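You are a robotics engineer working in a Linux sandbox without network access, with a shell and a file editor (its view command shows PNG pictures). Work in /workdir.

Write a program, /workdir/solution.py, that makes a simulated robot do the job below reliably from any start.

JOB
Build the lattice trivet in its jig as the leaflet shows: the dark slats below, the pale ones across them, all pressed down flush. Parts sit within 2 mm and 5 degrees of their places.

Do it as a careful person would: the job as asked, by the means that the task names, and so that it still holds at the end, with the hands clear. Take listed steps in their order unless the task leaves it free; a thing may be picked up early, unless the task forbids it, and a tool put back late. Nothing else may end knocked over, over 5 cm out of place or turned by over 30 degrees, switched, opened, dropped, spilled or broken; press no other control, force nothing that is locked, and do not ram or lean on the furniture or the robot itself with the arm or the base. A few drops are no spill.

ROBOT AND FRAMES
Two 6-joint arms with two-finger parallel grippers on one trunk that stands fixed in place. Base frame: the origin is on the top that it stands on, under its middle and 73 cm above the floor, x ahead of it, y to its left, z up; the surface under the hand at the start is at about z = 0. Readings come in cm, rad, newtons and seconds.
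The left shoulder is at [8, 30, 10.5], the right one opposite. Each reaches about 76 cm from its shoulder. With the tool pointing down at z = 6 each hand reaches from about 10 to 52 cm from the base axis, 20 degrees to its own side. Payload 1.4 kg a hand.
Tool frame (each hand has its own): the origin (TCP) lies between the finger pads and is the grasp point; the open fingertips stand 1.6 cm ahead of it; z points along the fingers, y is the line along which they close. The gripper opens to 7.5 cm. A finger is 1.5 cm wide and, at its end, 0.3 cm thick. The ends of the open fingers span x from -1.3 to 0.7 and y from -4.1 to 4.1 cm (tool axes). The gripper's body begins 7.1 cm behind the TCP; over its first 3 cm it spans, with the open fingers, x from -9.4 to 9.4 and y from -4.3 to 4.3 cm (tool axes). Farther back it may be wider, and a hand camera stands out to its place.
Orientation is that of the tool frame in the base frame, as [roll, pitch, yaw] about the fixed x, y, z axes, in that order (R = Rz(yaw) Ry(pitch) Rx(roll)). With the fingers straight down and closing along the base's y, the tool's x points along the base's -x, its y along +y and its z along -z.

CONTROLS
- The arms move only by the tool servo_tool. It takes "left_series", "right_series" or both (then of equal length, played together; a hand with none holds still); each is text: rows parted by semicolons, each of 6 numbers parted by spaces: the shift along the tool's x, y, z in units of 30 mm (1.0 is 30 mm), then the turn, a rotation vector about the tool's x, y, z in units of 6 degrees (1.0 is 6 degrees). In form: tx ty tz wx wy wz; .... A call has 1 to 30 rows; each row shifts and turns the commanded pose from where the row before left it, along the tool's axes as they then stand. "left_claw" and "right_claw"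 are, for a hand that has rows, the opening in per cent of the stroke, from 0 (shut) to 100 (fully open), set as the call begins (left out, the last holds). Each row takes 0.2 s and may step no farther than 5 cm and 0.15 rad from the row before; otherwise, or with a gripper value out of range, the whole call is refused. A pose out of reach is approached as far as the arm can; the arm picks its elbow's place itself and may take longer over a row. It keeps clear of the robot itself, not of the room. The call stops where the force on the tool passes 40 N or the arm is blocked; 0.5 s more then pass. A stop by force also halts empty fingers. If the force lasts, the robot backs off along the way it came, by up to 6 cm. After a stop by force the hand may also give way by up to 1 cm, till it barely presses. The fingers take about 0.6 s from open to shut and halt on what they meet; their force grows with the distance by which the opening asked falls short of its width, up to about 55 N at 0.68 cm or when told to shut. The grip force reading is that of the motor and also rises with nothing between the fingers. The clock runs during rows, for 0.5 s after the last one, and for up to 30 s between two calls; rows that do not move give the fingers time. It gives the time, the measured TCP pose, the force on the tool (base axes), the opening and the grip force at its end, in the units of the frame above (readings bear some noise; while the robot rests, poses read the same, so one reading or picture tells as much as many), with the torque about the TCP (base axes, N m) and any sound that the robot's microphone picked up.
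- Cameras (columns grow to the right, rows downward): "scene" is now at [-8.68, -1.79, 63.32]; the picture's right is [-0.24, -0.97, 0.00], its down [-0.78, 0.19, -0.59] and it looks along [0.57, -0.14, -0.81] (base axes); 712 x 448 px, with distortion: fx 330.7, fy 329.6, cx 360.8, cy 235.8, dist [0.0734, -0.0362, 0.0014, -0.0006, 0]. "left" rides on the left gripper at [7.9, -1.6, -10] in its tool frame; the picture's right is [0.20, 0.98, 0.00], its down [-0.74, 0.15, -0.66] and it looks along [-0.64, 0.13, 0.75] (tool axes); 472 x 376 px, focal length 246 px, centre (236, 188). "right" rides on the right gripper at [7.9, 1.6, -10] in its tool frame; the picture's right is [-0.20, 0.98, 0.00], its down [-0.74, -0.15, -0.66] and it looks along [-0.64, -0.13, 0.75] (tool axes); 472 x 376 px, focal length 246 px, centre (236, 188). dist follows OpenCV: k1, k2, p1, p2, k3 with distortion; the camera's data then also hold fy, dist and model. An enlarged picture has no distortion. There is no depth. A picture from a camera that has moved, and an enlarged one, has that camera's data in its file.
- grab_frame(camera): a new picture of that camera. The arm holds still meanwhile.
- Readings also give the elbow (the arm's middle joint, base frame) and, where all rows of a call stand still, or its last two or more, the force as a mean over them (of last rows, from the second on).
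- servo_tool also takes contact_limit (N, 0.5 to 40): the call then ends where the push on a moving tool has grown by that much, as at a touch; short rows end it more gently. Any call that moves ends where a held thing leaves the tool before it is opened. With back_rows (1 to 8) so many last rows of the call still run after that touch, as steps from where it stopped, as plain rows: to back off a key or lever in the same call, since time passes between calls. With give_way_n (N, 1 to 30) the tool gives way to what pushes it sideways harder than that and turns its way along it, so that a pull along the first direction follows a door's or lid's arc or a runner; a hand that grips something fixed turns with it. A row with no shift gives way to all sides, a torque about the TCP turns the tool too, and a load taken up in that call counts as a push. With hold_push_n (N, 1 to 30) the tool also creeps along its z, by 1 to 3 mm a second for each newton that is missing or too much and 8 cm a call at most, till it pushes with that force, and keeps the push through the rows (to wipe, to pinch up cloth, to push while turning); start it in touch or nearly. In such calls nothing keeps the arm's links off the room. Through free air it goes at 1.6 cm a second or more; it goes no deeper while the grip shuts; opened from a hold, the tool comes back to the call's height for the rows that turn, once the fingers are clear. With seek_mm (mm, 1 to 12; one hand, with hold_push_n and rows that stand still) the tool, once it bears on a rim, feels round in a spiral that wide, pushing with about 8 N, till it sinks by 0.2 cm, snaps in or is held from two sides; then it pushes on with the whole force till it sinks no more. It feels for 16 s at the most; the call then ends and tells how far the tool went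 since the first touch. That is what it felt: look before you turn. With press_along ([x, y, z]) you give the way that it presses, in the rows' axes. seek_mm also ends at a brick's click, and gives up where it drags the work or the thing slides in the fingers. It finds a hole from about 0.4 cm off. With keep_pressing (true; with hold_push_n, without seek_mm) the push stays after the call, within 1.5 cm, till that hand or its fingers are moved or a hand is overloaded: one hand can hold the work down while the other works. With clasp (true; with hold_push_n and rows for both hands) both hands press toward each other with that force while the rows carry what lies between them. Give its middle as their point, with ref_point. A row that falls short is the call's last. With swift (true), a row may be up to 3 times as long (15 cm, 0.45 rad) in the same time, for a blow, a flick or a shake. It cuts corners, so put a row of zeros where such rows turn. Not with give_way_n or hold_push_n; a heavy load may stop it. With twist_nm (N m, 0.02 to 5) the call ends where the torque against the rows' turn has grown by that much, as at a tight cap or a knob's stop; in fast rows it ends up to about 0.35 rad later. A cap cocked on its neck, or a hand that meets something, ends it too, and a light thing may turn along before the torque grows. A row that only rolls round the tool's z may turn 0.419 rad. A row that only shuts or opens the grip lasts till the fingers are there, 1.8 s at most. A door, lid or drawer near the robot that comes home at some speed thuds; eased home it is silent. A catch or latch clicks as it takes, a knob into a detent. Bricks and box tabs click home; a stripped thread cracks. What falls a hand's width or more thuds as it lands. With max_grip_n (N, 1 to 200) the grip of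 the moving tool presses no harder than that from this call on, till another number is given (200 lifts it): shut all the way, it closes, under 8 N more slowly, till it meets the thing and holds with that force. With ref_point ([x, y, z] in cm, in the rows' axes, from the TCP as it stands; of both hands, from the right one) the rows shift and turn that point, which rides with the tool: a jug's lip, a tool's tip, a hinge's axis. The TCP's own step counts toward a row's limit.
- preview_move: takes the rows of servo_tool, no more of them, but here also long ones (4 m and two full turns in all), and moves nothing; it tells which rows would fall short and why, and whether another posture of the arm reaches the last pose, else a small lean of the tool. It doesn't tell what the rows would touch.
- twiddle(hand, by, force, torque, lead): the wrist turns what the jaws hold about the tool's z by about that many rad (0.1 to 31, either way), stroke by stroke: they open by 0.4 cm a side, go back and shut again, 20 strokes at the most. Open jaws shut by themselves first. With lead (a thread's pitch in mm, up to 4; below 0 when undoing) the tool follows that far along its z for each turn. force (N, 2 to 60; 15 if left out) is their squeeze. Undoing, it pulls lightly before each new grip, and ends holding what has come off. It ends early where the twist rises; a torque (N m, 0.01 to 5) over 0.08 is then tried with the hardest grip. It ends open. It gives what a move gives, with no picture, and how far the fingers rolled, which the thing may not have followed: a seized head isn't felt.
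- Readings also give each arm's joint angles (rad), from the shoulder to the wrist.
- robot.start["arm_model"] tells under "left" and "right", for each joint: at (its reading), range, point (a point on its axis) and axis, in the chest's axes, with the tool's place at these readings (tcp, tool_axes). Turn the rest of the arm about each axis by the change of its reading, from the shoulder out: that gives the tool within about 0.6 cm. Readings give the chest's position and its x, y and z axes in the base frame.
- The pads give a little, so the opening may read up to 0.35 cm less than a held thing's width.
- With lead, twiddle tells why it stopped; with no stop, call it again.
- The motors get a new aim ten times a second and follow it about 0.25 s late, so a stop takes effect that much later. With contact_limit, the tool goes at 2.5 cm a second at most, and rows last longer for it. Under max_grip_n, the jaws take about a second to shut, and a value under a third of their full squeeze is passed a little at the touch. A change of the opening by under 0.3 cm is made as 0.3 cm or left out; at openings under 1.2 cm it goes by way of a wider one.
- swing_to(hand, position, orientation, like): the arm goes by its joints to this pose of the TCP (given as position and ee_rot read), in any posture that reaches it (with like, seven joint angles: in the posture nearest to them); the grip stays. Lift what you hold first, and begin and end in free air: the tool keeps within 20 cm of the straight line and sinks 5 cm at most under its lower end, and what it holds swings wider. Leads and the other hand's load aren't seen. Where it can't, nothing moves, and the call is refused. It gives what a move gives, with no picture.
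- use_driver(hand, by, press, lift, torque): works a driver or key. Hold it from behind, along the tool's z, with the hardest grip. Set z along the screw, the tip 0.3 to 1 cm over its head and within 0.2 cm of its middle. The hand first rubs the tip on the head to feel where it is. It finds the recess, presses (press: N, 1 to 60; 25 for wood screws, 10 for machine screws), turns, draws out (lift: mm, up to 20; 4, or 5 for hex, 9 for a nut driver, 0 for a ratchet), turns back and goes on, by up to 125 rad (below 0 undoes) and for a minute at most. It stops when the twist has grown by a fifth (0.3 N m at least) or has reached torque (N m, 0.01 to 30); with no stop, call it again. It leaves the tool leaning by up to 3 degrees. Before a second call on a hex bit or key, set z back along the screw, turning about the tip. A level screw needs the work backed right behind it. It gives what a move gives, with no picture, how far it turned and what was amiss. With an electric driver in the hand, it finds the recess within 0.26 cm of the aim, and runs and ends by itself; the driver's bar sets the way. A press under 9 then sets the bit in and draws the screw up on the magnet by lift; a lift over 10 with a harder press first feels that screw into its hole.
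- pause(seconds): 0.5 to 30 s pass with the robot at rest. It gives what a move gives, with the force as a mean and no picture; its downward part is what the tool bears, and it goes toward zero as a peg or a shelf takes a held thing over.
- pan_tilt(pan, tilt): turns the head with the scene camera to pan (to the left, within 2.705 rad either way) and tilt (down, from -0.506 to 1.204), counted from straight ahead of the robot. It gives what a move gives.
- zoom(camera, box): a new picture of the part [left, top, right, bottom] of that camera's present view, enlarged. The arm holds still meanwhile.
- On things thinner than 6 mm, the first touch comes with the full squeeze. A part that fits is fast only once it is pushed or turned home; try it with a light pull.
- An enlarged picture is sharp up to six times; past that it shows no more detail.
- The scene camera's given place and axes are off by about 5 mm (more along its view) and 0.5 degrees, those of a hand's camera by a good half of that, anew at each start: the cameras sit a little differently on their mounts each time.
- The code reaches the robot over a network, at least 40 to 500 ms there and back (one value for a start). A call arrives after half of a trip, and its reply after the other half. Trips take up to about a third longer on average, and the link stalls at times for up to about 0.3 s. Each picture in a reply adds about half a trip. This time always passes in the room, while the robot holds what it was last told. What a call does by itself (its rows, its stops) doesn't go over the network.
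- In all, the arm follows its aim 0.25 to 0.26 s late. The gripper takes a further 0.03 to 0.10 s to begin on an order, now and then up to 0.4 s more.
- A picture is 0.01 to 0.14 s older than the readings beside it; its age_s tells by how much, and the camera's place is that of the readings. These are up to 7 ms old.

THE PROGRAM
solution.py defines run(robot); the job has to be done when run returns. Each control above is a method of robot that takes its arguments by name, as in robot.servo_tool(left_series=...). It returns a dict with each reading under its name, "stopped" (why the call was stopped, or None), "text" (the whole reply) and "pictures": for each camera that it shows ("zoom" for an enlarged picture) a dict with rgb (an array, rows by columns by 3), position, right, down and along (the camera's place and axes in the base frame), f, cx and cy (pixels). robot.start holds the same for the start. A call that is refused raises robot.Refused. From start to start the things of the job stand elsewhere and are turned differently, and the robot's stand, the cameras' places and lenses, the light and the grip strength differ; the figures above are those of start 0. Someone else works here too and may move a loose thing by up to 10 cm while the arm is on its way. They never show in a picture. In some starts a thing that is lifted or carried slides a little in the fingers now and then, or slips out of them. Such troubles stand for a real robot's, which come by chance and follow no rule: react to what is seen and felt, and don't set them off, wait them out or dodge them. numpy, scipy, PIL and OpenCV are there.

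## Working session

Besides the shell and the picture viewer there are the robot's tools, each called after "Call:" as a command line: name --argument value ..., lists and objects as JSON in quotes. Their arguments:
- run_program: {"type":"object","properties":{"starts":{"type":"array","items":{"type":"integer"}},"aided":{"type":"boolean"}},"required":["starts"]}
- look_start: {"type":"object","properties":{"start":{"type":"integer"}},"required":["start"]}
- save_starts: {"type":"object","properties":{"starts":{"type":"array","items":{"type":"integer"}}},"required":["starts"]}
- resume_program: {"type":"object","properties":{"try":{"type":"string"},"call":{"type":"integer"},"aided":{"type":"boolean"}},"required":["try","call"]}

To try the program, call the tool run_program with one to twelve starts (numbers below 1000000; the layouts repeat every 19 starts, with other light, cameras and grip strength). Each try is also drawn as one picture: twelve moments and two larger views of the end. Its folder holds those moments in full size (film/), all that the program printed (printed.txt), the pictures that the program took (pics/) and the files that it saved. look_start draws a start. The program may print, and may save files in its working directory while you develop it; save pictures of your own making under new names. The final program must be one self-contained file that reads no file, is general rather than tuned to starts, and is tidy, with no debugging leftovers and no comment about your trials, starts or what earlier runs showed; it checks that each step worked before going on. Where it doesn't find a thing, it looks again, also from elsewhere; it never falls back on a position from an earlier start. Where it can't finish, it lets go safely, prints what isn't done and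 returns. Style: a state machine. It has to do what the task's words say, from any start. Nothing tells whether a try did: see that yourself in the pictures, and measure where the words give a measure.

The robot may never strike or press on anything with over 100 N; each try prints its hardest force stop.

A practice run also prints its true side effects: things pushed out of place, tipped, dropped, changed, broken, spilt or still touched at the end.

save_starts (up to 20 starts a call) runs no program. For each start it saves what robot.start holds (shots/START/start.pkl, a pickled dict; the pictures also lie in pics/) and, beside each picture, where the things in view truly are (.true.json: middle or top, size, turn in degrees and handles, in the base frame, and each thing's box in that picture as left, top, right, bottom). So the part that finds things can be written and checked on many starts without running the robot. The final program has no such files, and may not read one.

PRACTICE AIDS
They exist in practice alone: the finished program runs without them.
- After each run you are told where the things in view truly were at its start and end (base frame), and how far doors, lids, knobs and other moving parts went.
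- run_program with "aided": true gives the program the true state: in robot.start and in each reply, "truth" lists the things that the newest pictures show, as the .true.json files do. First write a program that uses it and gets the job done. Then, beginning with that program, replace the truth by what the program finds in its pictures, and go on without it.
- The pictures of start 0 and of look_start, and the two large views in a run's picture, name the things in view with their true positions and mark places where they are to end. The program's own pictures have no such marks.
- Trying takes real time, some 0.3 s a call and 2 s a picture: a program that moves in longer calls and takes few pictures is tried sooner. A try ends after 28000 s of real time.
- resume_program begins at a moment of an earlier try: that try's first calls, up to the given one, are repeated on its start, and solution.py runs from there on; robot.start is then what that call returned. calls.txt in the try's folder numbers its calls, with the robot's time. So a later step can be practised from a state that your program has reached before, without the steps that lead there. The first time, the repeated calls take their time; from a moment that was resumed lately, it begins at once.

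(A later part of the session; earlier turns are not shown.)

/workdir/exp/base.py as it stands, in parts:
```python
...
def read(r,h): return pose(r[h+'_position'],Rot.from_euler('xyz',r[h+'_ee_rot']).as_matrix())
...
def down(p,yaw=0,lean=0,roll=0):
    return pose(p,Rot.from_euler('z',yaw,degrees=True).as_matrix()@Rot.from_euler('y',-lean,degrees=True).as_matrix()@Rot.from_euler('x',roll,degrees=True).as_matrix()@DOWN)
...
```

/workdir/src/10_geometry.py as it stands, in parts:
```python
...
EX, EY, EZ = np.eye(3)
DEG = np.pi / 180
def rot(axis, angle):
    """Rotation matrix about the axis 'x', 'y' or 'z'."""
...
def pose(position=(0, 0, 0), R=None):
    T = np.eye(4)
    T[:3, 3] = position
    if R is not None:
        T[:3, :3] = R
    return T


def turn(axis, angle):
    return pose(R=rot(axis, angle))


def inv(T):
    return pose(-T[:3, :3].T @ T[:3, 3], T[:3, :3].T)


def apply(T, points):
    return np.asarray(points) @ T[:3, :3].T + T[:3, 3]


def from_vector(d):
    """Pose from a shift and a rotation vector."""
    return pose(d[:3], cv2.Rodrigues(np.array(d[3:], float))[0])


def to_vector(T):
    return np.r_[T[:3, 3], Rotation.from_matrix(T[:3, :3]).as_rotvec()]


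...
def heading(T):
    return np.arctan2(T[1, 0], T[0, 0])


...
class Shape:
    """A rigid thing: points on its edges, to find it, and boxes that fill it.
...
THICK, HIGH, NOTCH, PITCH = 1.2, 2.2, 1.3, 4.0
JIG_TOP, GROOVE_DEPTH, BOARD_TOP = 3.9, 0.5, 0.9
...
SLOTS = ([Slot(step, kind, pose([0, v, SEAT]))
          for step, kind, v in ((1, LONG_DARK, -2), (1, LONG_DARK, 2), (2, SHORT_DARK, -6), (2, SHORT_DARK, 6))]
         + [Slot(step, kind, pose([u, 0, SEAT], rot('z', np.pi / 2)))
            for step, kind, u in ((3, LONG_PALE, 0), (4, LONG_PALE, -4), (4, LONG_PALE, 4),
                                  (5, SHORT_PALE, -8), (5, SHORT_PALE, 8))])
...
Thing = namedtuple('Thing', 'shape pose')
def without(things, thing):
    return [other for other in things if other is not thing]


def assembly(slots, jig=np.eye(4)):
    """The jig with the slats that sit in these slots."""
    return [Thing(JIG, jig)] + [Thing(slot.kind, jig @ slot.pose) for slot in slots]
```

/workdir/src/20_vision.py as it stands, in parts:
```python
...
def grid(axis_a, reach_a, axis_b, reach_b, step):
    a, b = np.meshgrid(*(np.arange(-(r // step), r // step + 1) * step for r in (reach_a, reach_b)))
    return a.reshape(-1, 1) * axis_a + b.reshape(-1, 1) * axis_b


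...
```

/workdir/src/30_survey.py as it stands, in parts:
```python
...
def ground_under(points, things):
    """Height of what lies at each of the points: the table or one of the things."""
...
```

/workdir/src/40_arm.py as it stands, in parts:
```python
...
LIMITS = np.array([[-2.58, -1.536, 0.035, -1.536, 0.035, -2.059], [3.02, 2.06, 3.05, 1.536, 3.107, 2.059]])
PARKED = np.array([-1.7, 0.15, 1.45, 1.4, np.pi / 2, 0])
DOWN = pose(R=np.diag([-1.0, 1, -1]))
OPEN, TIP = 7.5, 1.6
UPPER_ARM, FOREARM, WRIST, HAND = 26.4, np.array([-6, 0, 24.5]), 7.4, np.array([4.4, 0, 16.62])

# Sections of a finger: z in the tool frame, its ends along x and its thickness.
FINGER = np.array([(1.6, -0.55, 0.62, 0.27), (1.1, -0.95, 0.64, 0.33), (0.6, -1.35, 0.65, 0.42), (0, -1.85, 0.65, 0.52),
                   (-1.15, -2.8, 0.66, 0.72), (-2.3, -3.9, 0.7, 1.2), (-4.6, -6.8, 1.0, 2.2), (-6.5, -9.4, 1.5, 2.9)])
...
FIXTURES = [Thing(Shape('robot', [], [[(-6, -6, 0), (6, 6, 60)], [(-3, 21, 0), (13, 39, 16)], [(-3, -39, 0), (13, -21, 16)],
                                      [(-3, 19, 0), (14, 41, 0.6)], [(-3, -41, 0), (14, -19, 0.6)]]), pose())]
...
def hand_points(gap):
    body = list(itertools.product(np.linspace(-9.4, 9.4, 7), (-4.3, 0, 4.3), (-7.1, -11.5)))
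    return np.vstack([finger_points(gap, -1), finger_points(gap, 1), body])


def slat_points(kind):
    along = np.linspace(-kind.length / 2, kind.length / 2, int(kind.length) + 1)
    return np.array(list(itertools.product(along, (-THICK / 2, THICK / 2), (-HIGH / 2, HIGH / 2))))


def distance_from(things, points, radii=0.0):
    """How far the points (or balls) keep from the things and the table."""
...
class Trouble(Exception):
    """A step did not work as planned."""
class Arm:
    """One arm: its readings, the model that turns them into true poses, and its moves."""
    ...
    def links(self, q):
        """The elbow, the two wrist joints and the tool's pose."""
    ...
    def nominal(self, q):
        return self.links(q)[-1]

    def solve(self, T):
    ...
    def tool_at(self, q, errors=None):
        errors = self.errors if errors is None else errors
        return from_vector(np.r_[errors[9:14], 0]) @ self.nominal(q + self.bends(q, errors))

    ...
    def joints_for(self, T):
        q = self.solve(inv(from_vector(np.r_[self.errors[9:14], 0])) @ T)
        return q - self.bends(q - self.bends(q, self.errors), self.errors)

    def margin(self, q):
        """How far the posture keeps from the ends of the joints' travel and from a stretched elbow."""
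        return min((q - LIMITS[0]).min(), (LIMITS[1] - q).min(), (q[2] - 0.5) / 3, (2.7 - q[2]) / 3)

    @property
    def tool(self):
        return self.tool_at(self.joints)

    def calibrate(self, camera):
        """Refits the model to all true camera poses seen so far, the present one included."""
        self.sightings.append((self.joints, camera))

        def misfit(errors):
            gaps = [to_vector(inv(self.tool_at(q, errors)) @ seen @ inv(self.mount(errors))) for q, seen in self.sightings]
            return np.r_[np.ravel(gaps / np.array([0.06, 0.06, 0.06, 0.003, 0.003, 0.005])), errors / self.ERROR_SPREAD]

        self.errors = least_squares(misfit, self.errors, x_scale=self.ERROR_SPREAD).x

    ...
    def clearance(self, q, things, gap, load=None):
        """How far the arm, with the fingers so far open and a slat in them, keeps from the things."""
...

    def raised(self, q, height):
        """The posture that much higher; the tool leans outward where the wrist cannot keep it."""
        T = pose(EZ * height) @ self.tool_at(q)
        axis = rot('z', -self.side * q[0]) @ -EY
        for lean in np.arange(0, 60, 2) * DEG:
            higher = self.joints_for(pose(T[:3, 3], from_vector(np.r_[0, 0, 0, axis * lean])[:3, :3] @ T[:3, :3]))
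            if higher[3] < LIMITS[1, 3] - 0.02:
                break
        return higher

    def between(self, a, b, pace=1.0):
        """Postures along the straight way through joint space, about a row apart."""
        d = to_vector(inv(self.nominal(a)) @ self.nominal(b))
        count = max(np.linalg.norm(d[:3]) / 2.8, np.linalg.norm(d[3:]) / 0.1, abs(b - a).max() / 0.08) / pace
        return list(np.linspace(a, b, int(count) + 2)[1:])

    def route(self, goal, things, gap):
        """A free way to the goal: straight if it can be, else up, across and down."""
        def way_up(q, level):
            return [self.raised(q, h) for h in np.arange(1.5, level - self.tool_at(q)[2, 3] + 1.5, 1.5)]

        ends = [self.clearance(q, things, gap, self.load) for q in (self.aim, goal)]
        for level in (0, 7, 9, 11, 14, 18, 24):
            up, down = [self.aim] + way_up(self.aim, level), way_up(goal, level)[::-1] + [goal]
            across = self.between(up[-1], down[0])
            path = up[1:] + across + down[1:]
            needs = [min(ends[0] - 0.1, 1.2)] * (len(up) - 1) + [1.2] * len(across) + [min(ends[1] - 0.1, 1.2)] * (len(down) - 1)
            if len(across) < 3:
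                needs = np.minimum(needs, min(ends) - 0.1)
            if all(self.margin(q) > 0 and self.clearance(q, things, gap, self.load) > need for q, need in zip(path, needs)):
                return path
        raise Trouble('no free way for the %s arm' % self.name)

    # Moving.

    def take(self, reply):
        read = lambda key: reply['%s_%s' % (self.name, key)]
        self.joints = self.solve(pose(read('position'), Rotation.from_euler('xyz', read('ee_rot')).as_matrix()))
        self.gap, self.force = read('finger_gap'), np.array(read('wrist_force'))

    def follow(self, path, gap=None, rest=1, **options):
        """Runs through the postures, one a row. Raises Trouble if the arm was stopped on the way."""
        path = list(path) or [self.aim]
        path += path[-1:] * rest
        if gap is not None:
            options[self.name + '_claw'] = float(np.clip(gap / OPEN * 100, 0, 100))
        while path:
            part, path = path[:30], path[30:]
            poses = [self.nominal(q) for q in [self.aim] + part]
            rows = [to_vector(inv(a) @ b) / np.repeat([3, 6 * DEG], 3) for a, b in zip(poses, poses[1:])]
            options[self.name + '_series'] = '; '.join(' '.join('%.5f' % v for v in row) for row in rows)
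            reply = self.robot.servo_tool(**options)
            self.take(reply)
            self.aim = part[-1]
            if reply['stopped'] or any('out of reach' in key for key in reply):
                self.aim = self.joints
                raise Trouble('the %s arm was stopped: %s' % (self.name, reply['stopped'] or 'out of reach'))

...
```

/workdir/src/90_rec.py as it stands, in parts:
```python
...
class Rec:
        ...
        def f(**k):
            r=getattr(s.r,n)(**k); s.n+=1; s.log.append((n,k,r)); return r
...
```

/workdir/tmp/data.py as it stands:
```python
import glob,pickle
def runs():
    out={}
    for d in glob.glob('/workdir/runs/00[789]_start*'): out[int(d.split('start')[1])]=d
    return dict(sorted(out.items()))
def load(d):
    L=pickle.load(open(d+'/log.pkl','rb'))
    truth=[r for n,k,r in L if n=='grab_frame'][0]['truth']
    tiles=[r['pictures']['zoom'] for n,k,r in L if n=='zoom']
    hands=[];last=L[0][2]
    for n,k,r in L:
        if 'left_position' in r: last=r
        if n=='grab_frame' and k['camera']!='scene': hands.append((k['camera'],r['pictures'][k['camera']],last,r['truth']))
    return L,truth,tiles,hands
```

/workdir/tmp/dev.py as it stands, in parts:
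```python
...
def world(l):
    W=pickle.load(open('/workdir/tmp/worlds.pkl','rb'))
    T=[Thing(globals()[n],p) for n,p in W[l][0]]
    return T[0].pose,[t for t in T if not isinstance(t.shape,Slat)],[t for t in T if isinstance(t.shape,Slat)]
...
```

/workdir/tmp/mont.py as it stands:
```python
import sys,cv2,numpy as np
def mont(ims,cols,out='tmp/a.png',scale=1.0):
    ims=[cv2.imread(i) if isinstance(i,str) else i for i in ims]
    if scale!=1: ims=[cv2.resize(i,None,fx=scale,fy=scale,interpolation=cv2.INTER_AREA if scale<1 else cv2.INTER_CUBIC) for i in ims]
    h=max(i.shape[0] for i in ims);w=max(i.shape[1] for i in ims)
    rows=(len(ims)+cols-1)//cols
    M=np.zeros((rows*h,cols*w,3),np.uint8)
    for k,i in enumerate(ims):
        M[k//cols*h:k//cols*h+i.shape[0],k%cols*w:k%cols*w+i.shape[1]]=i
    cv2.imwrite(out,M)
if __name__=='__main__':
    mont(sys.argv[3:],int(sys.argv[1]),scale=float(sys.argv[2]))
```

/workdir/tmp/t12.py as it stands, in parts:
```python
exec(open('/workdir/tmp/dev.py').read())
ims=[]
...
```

```bash
cd /workdir && python - <<'E'
p='src/40_arm.py';s=open(p).read()
a=s.index("    def raised(self, q, height):");b=s.index("    def between(self")
s=s[:a]+'''    def as_things(self, q, gap):
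        """The arm in this posture as something that the other arm has to keep clear of."""
        elbow, pitch, wrist, _ = self.links(q)
        balls = np.vstack([np.linspace(elbow, pitch, 5), wrist])
        return [Thing(hand_shape(gap), self.tool_at(q)), Thing(Shape('robot', [], [(b - 4, b + 4) for b in balls]), pose())]

    def raised(self, q, height):
        """The posture that much higher; the tool leans outward and draws back where the arm needs it."""
        T = pose(EZ * height) @ self.tool_at(q)
        out = rot('z', -self.side * q[0])
        lean = back = 0
        for _ in range(60):
            R = out @ rot('y', -lean) @ out.T @ T[:3, :3]
            higher = self.joints_for(pose(T[:3, 3] - back * out[:, 0], R))
            if higher[3] > LIMITS[1, 3] - 0.03:
                lean += 1.5 * DEG
            elif higher[2] < min(q[2], 0.6) - 0.05:
                back += 0.2
            else:
                break
        return higher

'''+s[b:]
a=s.index("    def route(self");b=s.index("    # Moving.")
s=s[:a]+'''    def is_free(self, path, things, gap, need):
        return all(self.margin(q) > -0.015 and self.clearance(q, things, gap, self.load) > need for q in path)

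    def exits(self, q, things, gap):
        """Free ways from a posture into the open: upward, or back along the tool, and on to the folded arm."""
        need = min(self.clearance(q, things, gap, self.load) - 0.3, 1.0)
        heights = np.arange(1.5, 17, 1.5)
        ways = [[q]]
        for chain in ((self.raised(q, h) for h in heights),
                      (self.joints_for(self.tool_at(q) @ pose(-EZ * h)) for h in heights)):
            chain = list(itertools.takewhile(lambda p: self.is_free([p], things, gap, need), chain))
            ways += [[q] + chain[:n] for n in sorted({2, 3, 5, 7, len(chain)}) if 0 < n <= len(chain)]
        for way in ways[::-1]:
            fold = self.between(way[-1], np.r_[q[0], PARKED[1:5], q[5]])
            if self.is_free(fold, things, gap, need):
                return ways + [way + fold]
        return ways

    def route(self, goal, things, gap):
        """A free way to the goal: straight if it can be, else out, across and in."""
        pairs = list(itertools.product(self.exits(self.aim, things, gap), self.exits(goal, things, gap)))
        pairs.sort(key=lambda pair: len(pair[0]) + len(pair[1]))
        for need in (2.4, 1.0):
            for out, back in pairs:
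                across = self.between(out[-1], back[-1])
                if self.is_free([out[-1]] + across[::-1], things, gap, need):
                    return out[1:] + across + back[-2::-1]
        raise Trouble('no free way for the %s arm' % self.name)

'''+s[b:]
a=s.index("    def follow(self")
s=s[:a]+'''    def send(self, path, gap=None, **options):
        """One call that runs through the postures, one a row. Returns why it was stopped, if it was."""
        poses = [self.nominal(q) for q in [self.aim] + path]
        rows = [to_vector(inv(a) @ b) / np.repeat([3, 6 * DEG], 3) for a, b in zip(poses, poses[1:])]
        options[self.name + '_series'] = '; '.join(' '.join('%.5f' % v for v in row) for row in rows)
        if gap is not None:
            options[self.name + '_claw'] = float(np.clip(gap / OPEN * 100, 0, 100))
        reply = self.robot.servo_tool(**options)
        self.take(reply)
        stopped = reply['stopped'] or next((key for key in reply if 'out of reach' in key), None)
        self.aim = self.joints if stopped else path[-1]
        return stopped

    def follow(self, path, gap=None, rest=1):
        """Runs through the postures and rests for some rows. Raises Trouble if the arm was stopped on the way."""
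        steps = [self.aim]
        for q in path:
            steps += self.between(steps[-1], np.clip(q, LIMITS[0] + 0.004, LIMITS[1] - 0.004), pace=1.15)
        steps = steps[1:] + steps[-1:] * rest
        for first in range(0, len(steps), 30):
            stopped = self.send(steps[first:first + 30], gap)
            if stopped:
                raise Trouble('the %s arm was stopped (%s)' % (self.name, stopped))

    def set_gap(self, gap):
        self.follow([], gap, rest=4)

    def travel(self, goal, things, gap=None):
        self.follow(self.route(goal, things, max(self.gap, gap or 0)), gap, rest=2)

    def slide_to(self, T, gap=None, step=0.8):
        """Moves the tool along a straight line, keeping the lead that the command has over the readings."""
        lead = np.clip(self.aim - self.joints, -MOST_LEAD / 2, MOST_LEAD / 2)
        start = self.tool
        d = to_vector(inv(start) @ T)
        count = int(max(np.linalg.norm(d[:3]), np.linalg.norm(d[3:]) * 20) / step) + 1
        self.follow([self.joints_for(start @ from_vector(d * k / count)) + lead for k in range(1, count + 1)], gap, rest=2)

    def settle(self, T, points, tolerance, rounds=4):
        """Corrects for friction until these points of the tool stand over the places that they have at T."""
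        goal = self.joints_for(T)
        for _ in range(rounds):
            miss = apply(self.tool, points) - apply(T, points)
            if np.linalg.norm(miss * [1, 1, 0.25], axis=1).max() < tolerance:
                break
            self.follow([goal + np.clip(self.aim - self.joints, -MOST_LEAD, MOST_LEAD)])

    def seek(self):
        """Presses down and feels round in a small spiral till the thing in the hand sinks."""
        self.send([self.aim] * 2, hold_push_n=6, seek_mm=4, press_along=(-self.tool[2, :3]).tolist())
        self.aim = self.joints
'''
s=s.replace('''OPEN, TIP = 7.5, 1.6
''','''OPEN, TIP = 7.5, 1.6
MOST_LEAD = 2 * DEG
''')
s=s.replace('''def slat_points(kind):''','''def hand_shape(gap):
    fingers = [[(low, min(side * gap / 2, side * (gap / 2 + thick)), z), (high, max(side * gap / 2, side * (gap / 2 + thick)), front)]
               for front, (z, low, high, thick) in zip(FINGER[:, 0], FINGER[1:]) for side in (-1, 1)]
    return Shape('robot', [], fingers + [[(-9.4, -4.3, -11.5), (9.9, 4.3, -6.5)], [(-9, -4.3, -21), (0, 4.3, -11.5)]])


def slat_points(kind):''')
s=s.replace('''    def between(self, a, b, pace=1.0):''','''    def between(self, a, b, pace=1.0):''')
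open(p,'w').write(s)
E
cat > src/50_plan.py <<'E'
# ------------------------------------------------------------------ planning

Pick = namedtuple('Pick', 'cost arm slat grip opening')
Drag = namedtuple('Drag', 'arm slat touch shift')
Handover = namedtuple('Handover', 'place grip')
LEANS = np.array([-20, -12, -5, 3, 10, 17, 24, 31]) * DEG
RELEASE, RECEIVE, STAND_OFF = 2.8, 3.6, 5.5
HALF_TURN = turn('z', np.pi)


def quarter_turns(up):
    """By how many quarter turns a slat is rolled from the way it sits in the trivet, given 'up' in its axes."""
    return int(np.round(np.arctan2(up[1], up[2]) / (np.pi / 2))) % 4


def attitude(T):
    return quarter_turns(T[2, :3])


def width(quarter):
    return HIGH if quarter % 2 else THICK


def grip_pose(quarter, along, way, lean, depth):
    """The tool's pose in the slat's frame, for a grip from above on a slat in this attitude."""
    off_centre = depth * (np.tan(39 * DEG - lean) - np.tan(lean)) / 2
    tip = [along - way * off_centre, 0, width(quarter + 1) / 2 - depth + 0.55 * abs(np.sin(lean))]
    return turn('x', -quarter * np.pi / 2) @ pose(tip) @ turn('z', np.pi * (way < 0)) @ turn('y', -lean) @ DOWN @ pose(-EZ * TIP)


def grips(kind, quarter, depths=None):
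    """Grips on the teeth of a slat, the best first, with their costs; the hand camera should see the slat's end."""
    depths = depths or ((0.9, 0.7) if quarter % 2 else (1.2, 1.0, 0.8))
    found = []
    for along, way, lean, depth in itertools.product(kind.boxes[1:, :, 0].mean(1), (1, -1), LEANS, depths):
        in_view = kind.length / 2 + way * along
        cost = 0.12 * abs(along) + 1.5 * abs(lean - 3 * DEG) + 2 * (depths[0] - depth) + 2 * (in_view < 4)
        found.append((cost + 1.5 * (kind.look == 'pale' and in_view > 6.5), grip_pose(quarter, along, way, lean, depth)))
    return sorted(found, key=lambda f: f[0])


def stance_cost(arm, T, things, gap, least=0.15):
    """How awkward it is for the arm to come straight down to this pose; infinite if it cannot."""
    q = arm.joints_for(T)
    margin = arm.margin(q)
    if margin < 0.2 * least or arm.margin(arm.joints_for(pose(EZ * 3) @ T)) < 0.2 * least:
        return np.inf
    clear = arm.clearance(q, things, gap)
    if clear < least:
        return np.inf
    reach = np.hypot(T[0, 3] - 6, T[1, 3] - 30 * arm.side)
    return 10 * max(0.15 - margin, 0) + 4 * max(0.5 - clear, 0) + 0.6 * abs(q[4] - np.pi / 2) + 0.03 * reach


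def pick_ups(arm, slat, things):
    """The ways in which the arm can take hold of the slat where it lies."""
    quarter = attitude(slat.pose)
    for cost, grip in grips(slat.shape, quarter):
        for play in (1.5, 0.8):
            stance = stance_cost(arm, slat.pose @ grip, things, width(quarter) + play)
            if stance < np.inf:
                yield Pick(cost + stance + 1.5 - play, arm, slat, grip, width(quarter) + play)
                break


def best_seat(arm, grip, slots, jig, things, least=0.15):
    """The cost, slot and pose in the jig's frame with which the arm sets a slat best that it holds by this grip."""
    seats = [(stance_cost(arm, jig @ place @ grip, things, RELEASE, least), slot, place)
             for slot in slots for place in (slot.pose, slot.pose @ HALF_TURN)]
    return min(seats, key=lambda seat: seat[0], default=(np.inf, None, None))


def seating_grips(arm, slots, jig, things):
    """The grips with which the arm can set a slat into one of the slots, the best first."""
    costs = [(cost + best_seat(arm, grip, slots, jig, things)[0], grip) for cost, grip in grips(slots[0].kind, 0, (1.2,))]
    return sorted((c for c in costs if c[0] < np.inf), key=lambda c: c[0])


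def cheapest(options, further_cost):
    """The option whose own cost (its first item) and further cost are least together, or None."""
    best, least = None, np.inf
    for option in sorted(options, key=lambda o: o[0]):
        if option[0] >= least:
            break
        total = option[0] + further_cost(option)
        if total < least:
            best, least = option, total
    return best


def free_places(kind, quarter, things):
    """Poses in which a slat can be put down on level ground with room around it."""
    x, y = np.meshgrid(np.arange(-10, 70, 0.5), np.arange(-60, 60, 0.5), indexing='ij')
    ground = ground_under(np.c_[x.ravel(), y.ravel(), 0 * x.ravel()], things + FIXTURES).reshape(x.shape)
    footprint = grid(EX, kind.length / 2 + 1.5, EY, 2.6, 0.65)
    for cx, cy, yaw in itertools.product(np.arange(14, 47, 2.5), np.arange(-36, 37, 2.5), np.arange(0, 360, 15) * DEG):
        T = pose([cx, cy, 0], rot('z', yaw))
        i, j = ((apply(T, footprint)[:, :2] + [10, 60]) * 2).round().astype(int).T
        low, high = ground[i, j].min(), ground[i, j].max()
        if high - low < 0.1 and high < BOARD_TOP + 0.1:
            yield pose(EZ * (low + width(quarter + 1) / 2)) @ T @ turn('x', quarter * np.pi / 2)


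def plan_lay(arm, things, next_grips=None):
    """Where the arm puts its slat down, so that one of the next grips (cost, arm, grip) can take it up again."""
    grip = inv(arm.load.pose)
    places = list(free_places(arm.load.shape, attitude(inv(grip) @ pose() if False else pose(R=np.eye(3))), things))
    return places
E
python - <<'E'
p='/workdir/src/50_plan.py';s=open(p).read()
s=s[:s.index('def plan_lay')]
s+='''def plan_lay(arm, things, next_grips=()):
    """Where the arm puts its slat down, so that one of the next grips (cost, arm, grip), if any, can take it up."""
    grip, quarter = inv(arm.load.pose), arm.quarter
    places = [(stance_cost(arm, T @ grip, things, width(quarter) + 1.5, 0.1), T)
              for T in free_places(arm.load.shape, quarter, things)]

    def taking_up(place):
        return min((cost + stance_cost(taker, place[1] @ way @ other, things, RELEASE, 0.35)
                    for cost, taker, other in next_grips for way in (pose(), HALF_TURN)), default=0)

    best = cheapest(places, taking_up)
    return best and best[1]


def plan_handover(giver, held, taker, options, things, random):
    """Where the giver holds out its slat (held is its pose in the hand), and by which of the grips it is taken."""
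    grip, gap = inv(held.pose), width(quarter_turns(-held.pose[2, :3]))
    hand = Thing(hand_shape(gap + 1.6), grip)
    lift = pose(EZ * 50)
    options = [(cost, other) for cost, other in options if all(
        distance_from([Thing(a.shape, lift @ a.pose)], apply(lift @ T, hand_points(opening))) > 0.9
        for a, T, opening in ((hand, other, RECEIVE), (Thing(hand_shape(RECEIVE), other), grip, gap + 1.6)))][:12]

    def strain(arm, T):
        margin = min(arm.margin(arm.solve(T @ pose(-EZ * back))) for back in (0, STAND_OFF + 1))
        return 0.2 / margin + T[2, 2] if margin > 0.1 else np.inf

    found = []
    for R in Rotation.random(1500, random_state=random).as_matrix():
        place = pose(random.uniform([20, -12, 11], [40, 12, 24]), R)
        own = strain(giver, place @ grip) + 0.1 * place[2, 3]
        if own < np.inf:
            found += [(own + cost + strain(taker, place @ other), place, other) for cost, other in options]
    for cost, place, other in sorted(found, key=lambda f: f[0])[:60]:
        q = giver.joints_for(place @ grip)
        if cost < np.inf and giver.clearance(q, things, OPEN, held) > 2.9 and all(
                taker.clearance(taker.joints_for(place @ other @ pose(-EZ * back)), things, opening) > 2.9
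                and taker.clearance(taker.joints_for(place @ other @ pose(-EZ * back)), giver.as_things(q, gap), opening) > 0.8
                for back, opening in ((0, RECEIVE), (STAND_OFF, OPEN))):
            return Handover(place, other)
    return None


def plan_drag(arms, slat, things):
    """How shut fingertips, pressed on a slat, can draw it to where there is room to grip it."""
    quarter, points = attitude(slat.pose), slat_points(slat.shape)
    above = EZ * 0.3
    room = min(distance_from(things, apply(slat.pose, points) + above), 0.2) - 0.15
    for length, angle in itertools.product((2, 3.5, 6, 9, 13), np.array([90, 270, 135, 225, 45, 315, 180, 0]) * DEG):
        shift = rot('z', heading(slat.pose) + angle) @ EX * length
        if any(distance_from(things, apply(slat.pose, points) + above + k * shift) < room for k in np.linspace(0, 1, 9)):
            continue
        moved = Thing(slat.shape, pose(shift) @ slat.pose)
        if not any(next(pick_ups(arm, moved, things), None) for arm in arms):
            continue
        touches = [(cost + max(stance_cost(arm, T @ grip, things, 0.2) for T in (slat.pose, moved.pose)), arm, grip)
                   for arm in arms for cost, grip in grips(slat.shape, quarter, (-0.01,))]
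        best = cheapest(touches, lambda touch: 0)
        if best:
            return Drag(best[1], slat, best[2], shift)
    return None


def calibration_postures(arm, jig, things, count=5):
    """Postures that look at the jig and differ from one another as much as they can."""
    out = jig[:2, 3] - [6, 30 * arm.side]
    postures = []
    for lean, tilt, spin, back in itertools.product((0, 15, 30, 40), (-20, 0, 20), (-90, -45, 0, 45, 90), (11, 14)):
        T = (pose(jig[:3, 3], rot('z', np.arctan2(out[1], out[0])) @ rot('y', -lean * DEG) @ rot('x', tilt * DEG))
             @ turn('z', spin * DEG) @ DOWN @ pose([-2, 0, -back]))
        q = arm.joints_for(T)
        if arm.margin(q) > 0.05 and apply(T, hand_points(OPEN))[:, 2].min() > 9 and arm.clearance(q, things, OPEN) >= 3:
            postures.append((q, T[2, 2] + abs(spin) / 200))
    if not postures:
        raise Trouble('the jig is out of reach of the %s arm' % arm.name)
    chosen = [min(postures, key=lambda p: p[1])[0]]
    while len(chosen) < count:
        chosen.append(max((q for q, _ in postures), key=lambda q: min(
            np.linalg.norm((q - c) * [2, 2, 1, 1, 1, 0.4]) for c in chosen)))
    return chosen[:1] + sorted(chosen[1:], key=lambda q: q[5])


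'''
open(p,'w').write(s)
p='/workdir/src/40_arm.py';s=open(p).read()
s=s.replace('''    def calibrate(self, camera):''','''    @property
    def quarter(self):
        """The attitude that the slat in the hand has when the tool points down."""
        return quarter_turns(-self.load.pose[2, :3])

    def calibrate(self, camera):''')
open(p,'w').write(s)
E
cat > tmp/t13.py <<'E'
exec(open('/workdir/tmp/dev.py').read())
class FR: start=pickle.load(open('/workdir/shots/0/start.pkl','rb'))
arms=[Arm(FR,'left'),Arm(FR,'right')];rng=np.random.default_rng(0)
for l in [int(a) for a in sys.argv[1:]] or range(19):
    J,F,S=world(l);F=F[1:];seated=[];out=[];t00=time.time()
    while len(seated)<9:
        t0=time.time()
        op=[s for s in SLOTS if s not in seated];slots=[s for s in op if s.step==op[0].step];kind=slots[0].kind
        base=assembly(seated,J)+F
        C=[s for s in S if s.shape is kind]
        picks=[p for a in arms for s in C for p in pick_ups(a,s,base+without(S,s))]
        P=cheapest([p for p in picks if attitude(p.slat.pose)==0],lambda p:best_seat(p.arm,p.grip,slots,J,base)[0])
        if P:
            c,slot,place=best_seat(P.arm,P.grip,slots,J,base);out.append('%s%.0f/%.0f°'%(P.arm.name[0],c+P.cost,np.arccos(-P.grip[2,2])/DEG));seated.append(slot);S=without(S,P.slat);continue
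        if not picks:
            D=next(filter(None,(plan_drag(arms,s,base+without(S,s)) for s in C)),None)
            out.append('DRAG %s %.1fs'%(D and D.shift,time.time()-t0))
            if not D: break
            S=without(S,D.slat)+[Thing(kind,pose(D.shift)@D.slat.pose)];continue
        P=min(picks,key=lambda p:p.cost);a=P.arm;S=without(S,P.slat);a.load=Thing(kind,inv(P.grip));b=without(arms,a)[0]
        SG={x:seating_grips(x,slots,J,base) for x in arms}
        if a.quarter:
            Hn=plan_handover(a,a.load,b,SG[b] or grips(kind,0,(1.2,)),base+S,rng)
            out.append('HAND q%d %s c%.1f %s %.1fs'%(a.quarter,a.name[0],P.cost,Hn and (Hn.place[:3,3],(Hn.place@P.grip)[:3,2],(Hn.place@Hn.grip)[:3,2],P.grip[0,3].round(1),Hn.grip[0,3].round(1)),time.time()-t0))
            if not Hn: break
            a.load=None;a,b=b,a;a.load=Thing(kind,inv(Hn.grip))
            c,slot,place=best_seat(a,Hn.grip,slots,J,base)
            if c<np.inf: out.append('%s%.0f'%(a.name[0],c));seated.append(slot);a.load=None;continue
        t0=time.time()
        T=plan_lay(a,base+S,[(c,x,g) for x in arms for c,g in SG[x][:12]]);a.load=None
        out.append('LAY %s %s %.1fs'%(a.name[0],None if T is None else (T[:3,3],round(heading(T)/DEG)),time.time()-t0))
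        if T is None or len(out)>20: break
        S=S+[Thing(kind,T)]
    print(l,len(seated),' | '.join(out).replace('array','').replace('np.float64',''),'%.0fs'%(time.time()-t00),flush=True)
E
(python tmp/t13.py 0 1 2 3 4 5 6 7 8 > tmp/o1.txt 2>&1 &  python tmp/t13.py 9 10 11 12 13 14 15 16 17 18 > tmp/o2.txt 2>&1; wait); cat tmp/o1.txt tmp/o2.txt
```

```text
0 6 l3/10° | l4/31° | l3/10° | LAY l (([14. , -1. ,  1.1]), 75) 15.7s | r3/10° | r3/10° | r4/10° | HAND q2 r c1.5 None 0.6s 19s
1 8 l3/3° | DRAG [13.    0.25  0.  ] 4.6s | HAND q1 l c3.2 (([26.81, -0.55, 15.82]), ([ 0.42, -0.66, -0.63]), ([-0.01,  0.68, -0.73]), (9.2), (-2.5)) 0.6s | r1 | l2/3° | l2/3° | r3/3° | r3/3° | r4/10° | r3/10° | DRAG [-0.14 -1.99  0.  ] 0.2s | HAND q3 r c1.2 None 0.3s 10s
2 9 l2/3° | l2/3° | l2/3° | DRAG [0.22 1.99 0.  ] 0.3s | HAND q1 l c1.9 (([20.45, 10.94, 11.54]), ([ 0.33, -0.08, -0.94]), ([-0.39,  0.89, -0.23]), (2.3), (5.0)) 0.4s | r2 | r4/17° | r4/10° | l4/17° | r3/10° | r8/31° 4s
3 9 l2/3° | l3/3° | l2/3° | l4/17° | r3/10° | r3/10° | r3/10° | r3/10° | r3/10° 4s
4 9 l2/3° | l3/3° | l2/3° | l3/3° | r3/10° | r3/10° | r4/17° | r3/3° | r5/31° 4s
5 9 l3/10° | l3/17° | l2/3° | l5/24° | r3/10° | r3/10° | r4/10° | r3/10° | r4/17° 4s
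6 9 l2/3° | l2/3° | l2/3° | l2/3° | r3/3° | r3/10° | r4/3° | r2/10° | r3/10° 4s
7 9 l2/3° | l2/3° | l2/3° | l3/3° | l4/3° | r4/3° | r5/31° | r3/3° | l5/31° 3s
8 8 l2/3° | HAND q1 l c3.0 (([33.25, -7.33, 12.35]), ([-0.2 , -0.8 , -0.56]), ([ 0.16,  0.53, -0.83]), (1.6), (-6.5)) 0.6s | r1 | l2/3° | l3/10° | r3/10° | r3/10° | r4/17° | r3/10° | HAND q3 r c1.6 None 0.3s 4s
9 8 l2/3° | l2/3° | l2/3° | l2/3° | r3/3° | r3/10° | r4/10° | r3/10° | HAND q2 r c1.1 None 0.4s 4s
10 9 l2/3° | l2/3° | l2/3° | l3/3° | r3/10° | r3/10° | r4/3° | r3/3° | r8/20° 4s
11 9 l3/3° | l3/10° | l3/10° | l4/31° | r3/10° | r3/10° | r3/10° | r3/10° | r4/17° 3s
12 9 l2/3° | l3/10° | l2/3° | l3/17° | r3/10° | r3/3° | r4/10° | r3/10° | r4/24° 3s
13 9 l2/3° | l2/3° | l2/3° | HAND q1 l c2.0 (([38.35,  5.7 , 13.89]), ([-0.08, -0.77, -0.64]), ([ 0.08,  0.61, -0.79]), (1.7), (-2.5)) 0.4s | r2 | r3/3° | r3/3° | r4/17° | r3/10° | HAND q3 r c5.4 (([35.73,  6.32, 15.36]), ([ 0.36,  0.71, -0.6 ]), ([ 0.09, -0.65, -0.75]), (3.2), (-4.2)) 0.3s | l2 4s
14 9 l3/10° | l3/17° | l2/3° | l4/24° | r3/10° | r3/10° | r4/3° | r3/10° | r4/17° 4s
15 9 l2/3° | l3/3° | l2/3° | l3/3° | r4/17° | r3/10° | r4/24° | r3/17° | r7/31° 4s
16 9 l3/3° | HAND q3 l c1.7 (([36.58,  4.51, 11.1 ]), ([ 0.39, -0.3 , -0.87]), ([-0.24,  0.87, -0.43]), (-1.7), (2.5)) 0.7s | r1 | l3/3° | l3/10° | r3/10° | r3/10° | r3/10° | r3/10° | r3/3° 4s
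17 9 l2/3° | l3/3° | l2/3° | l3/3° | r5/31° | r4/17° | HAND q1 r c2.0 (([28.23, 10.59, 20.5 ]), ([-0.4 ,  0.78, -0.49]), ([ 0.52, -0.26, -0.82]), (4.3), (-4.5)) 0.5s | l2 | r3/17° | LAY r (([14. , -1. ,  1.1]), 105) 15.4s | l3/10° 19s
18 9 l2/3° | l2/3° | l2/3° | l2/3° | l3/3° | r3/3° | LAY r (([ 21.5 , -16.  ,   1.99]), -120) 1.7s | l3/10° | r3/3° | LAY r (([19. , -1. ,  1.1]), 150) 5.7s | l3/10° 13s
```

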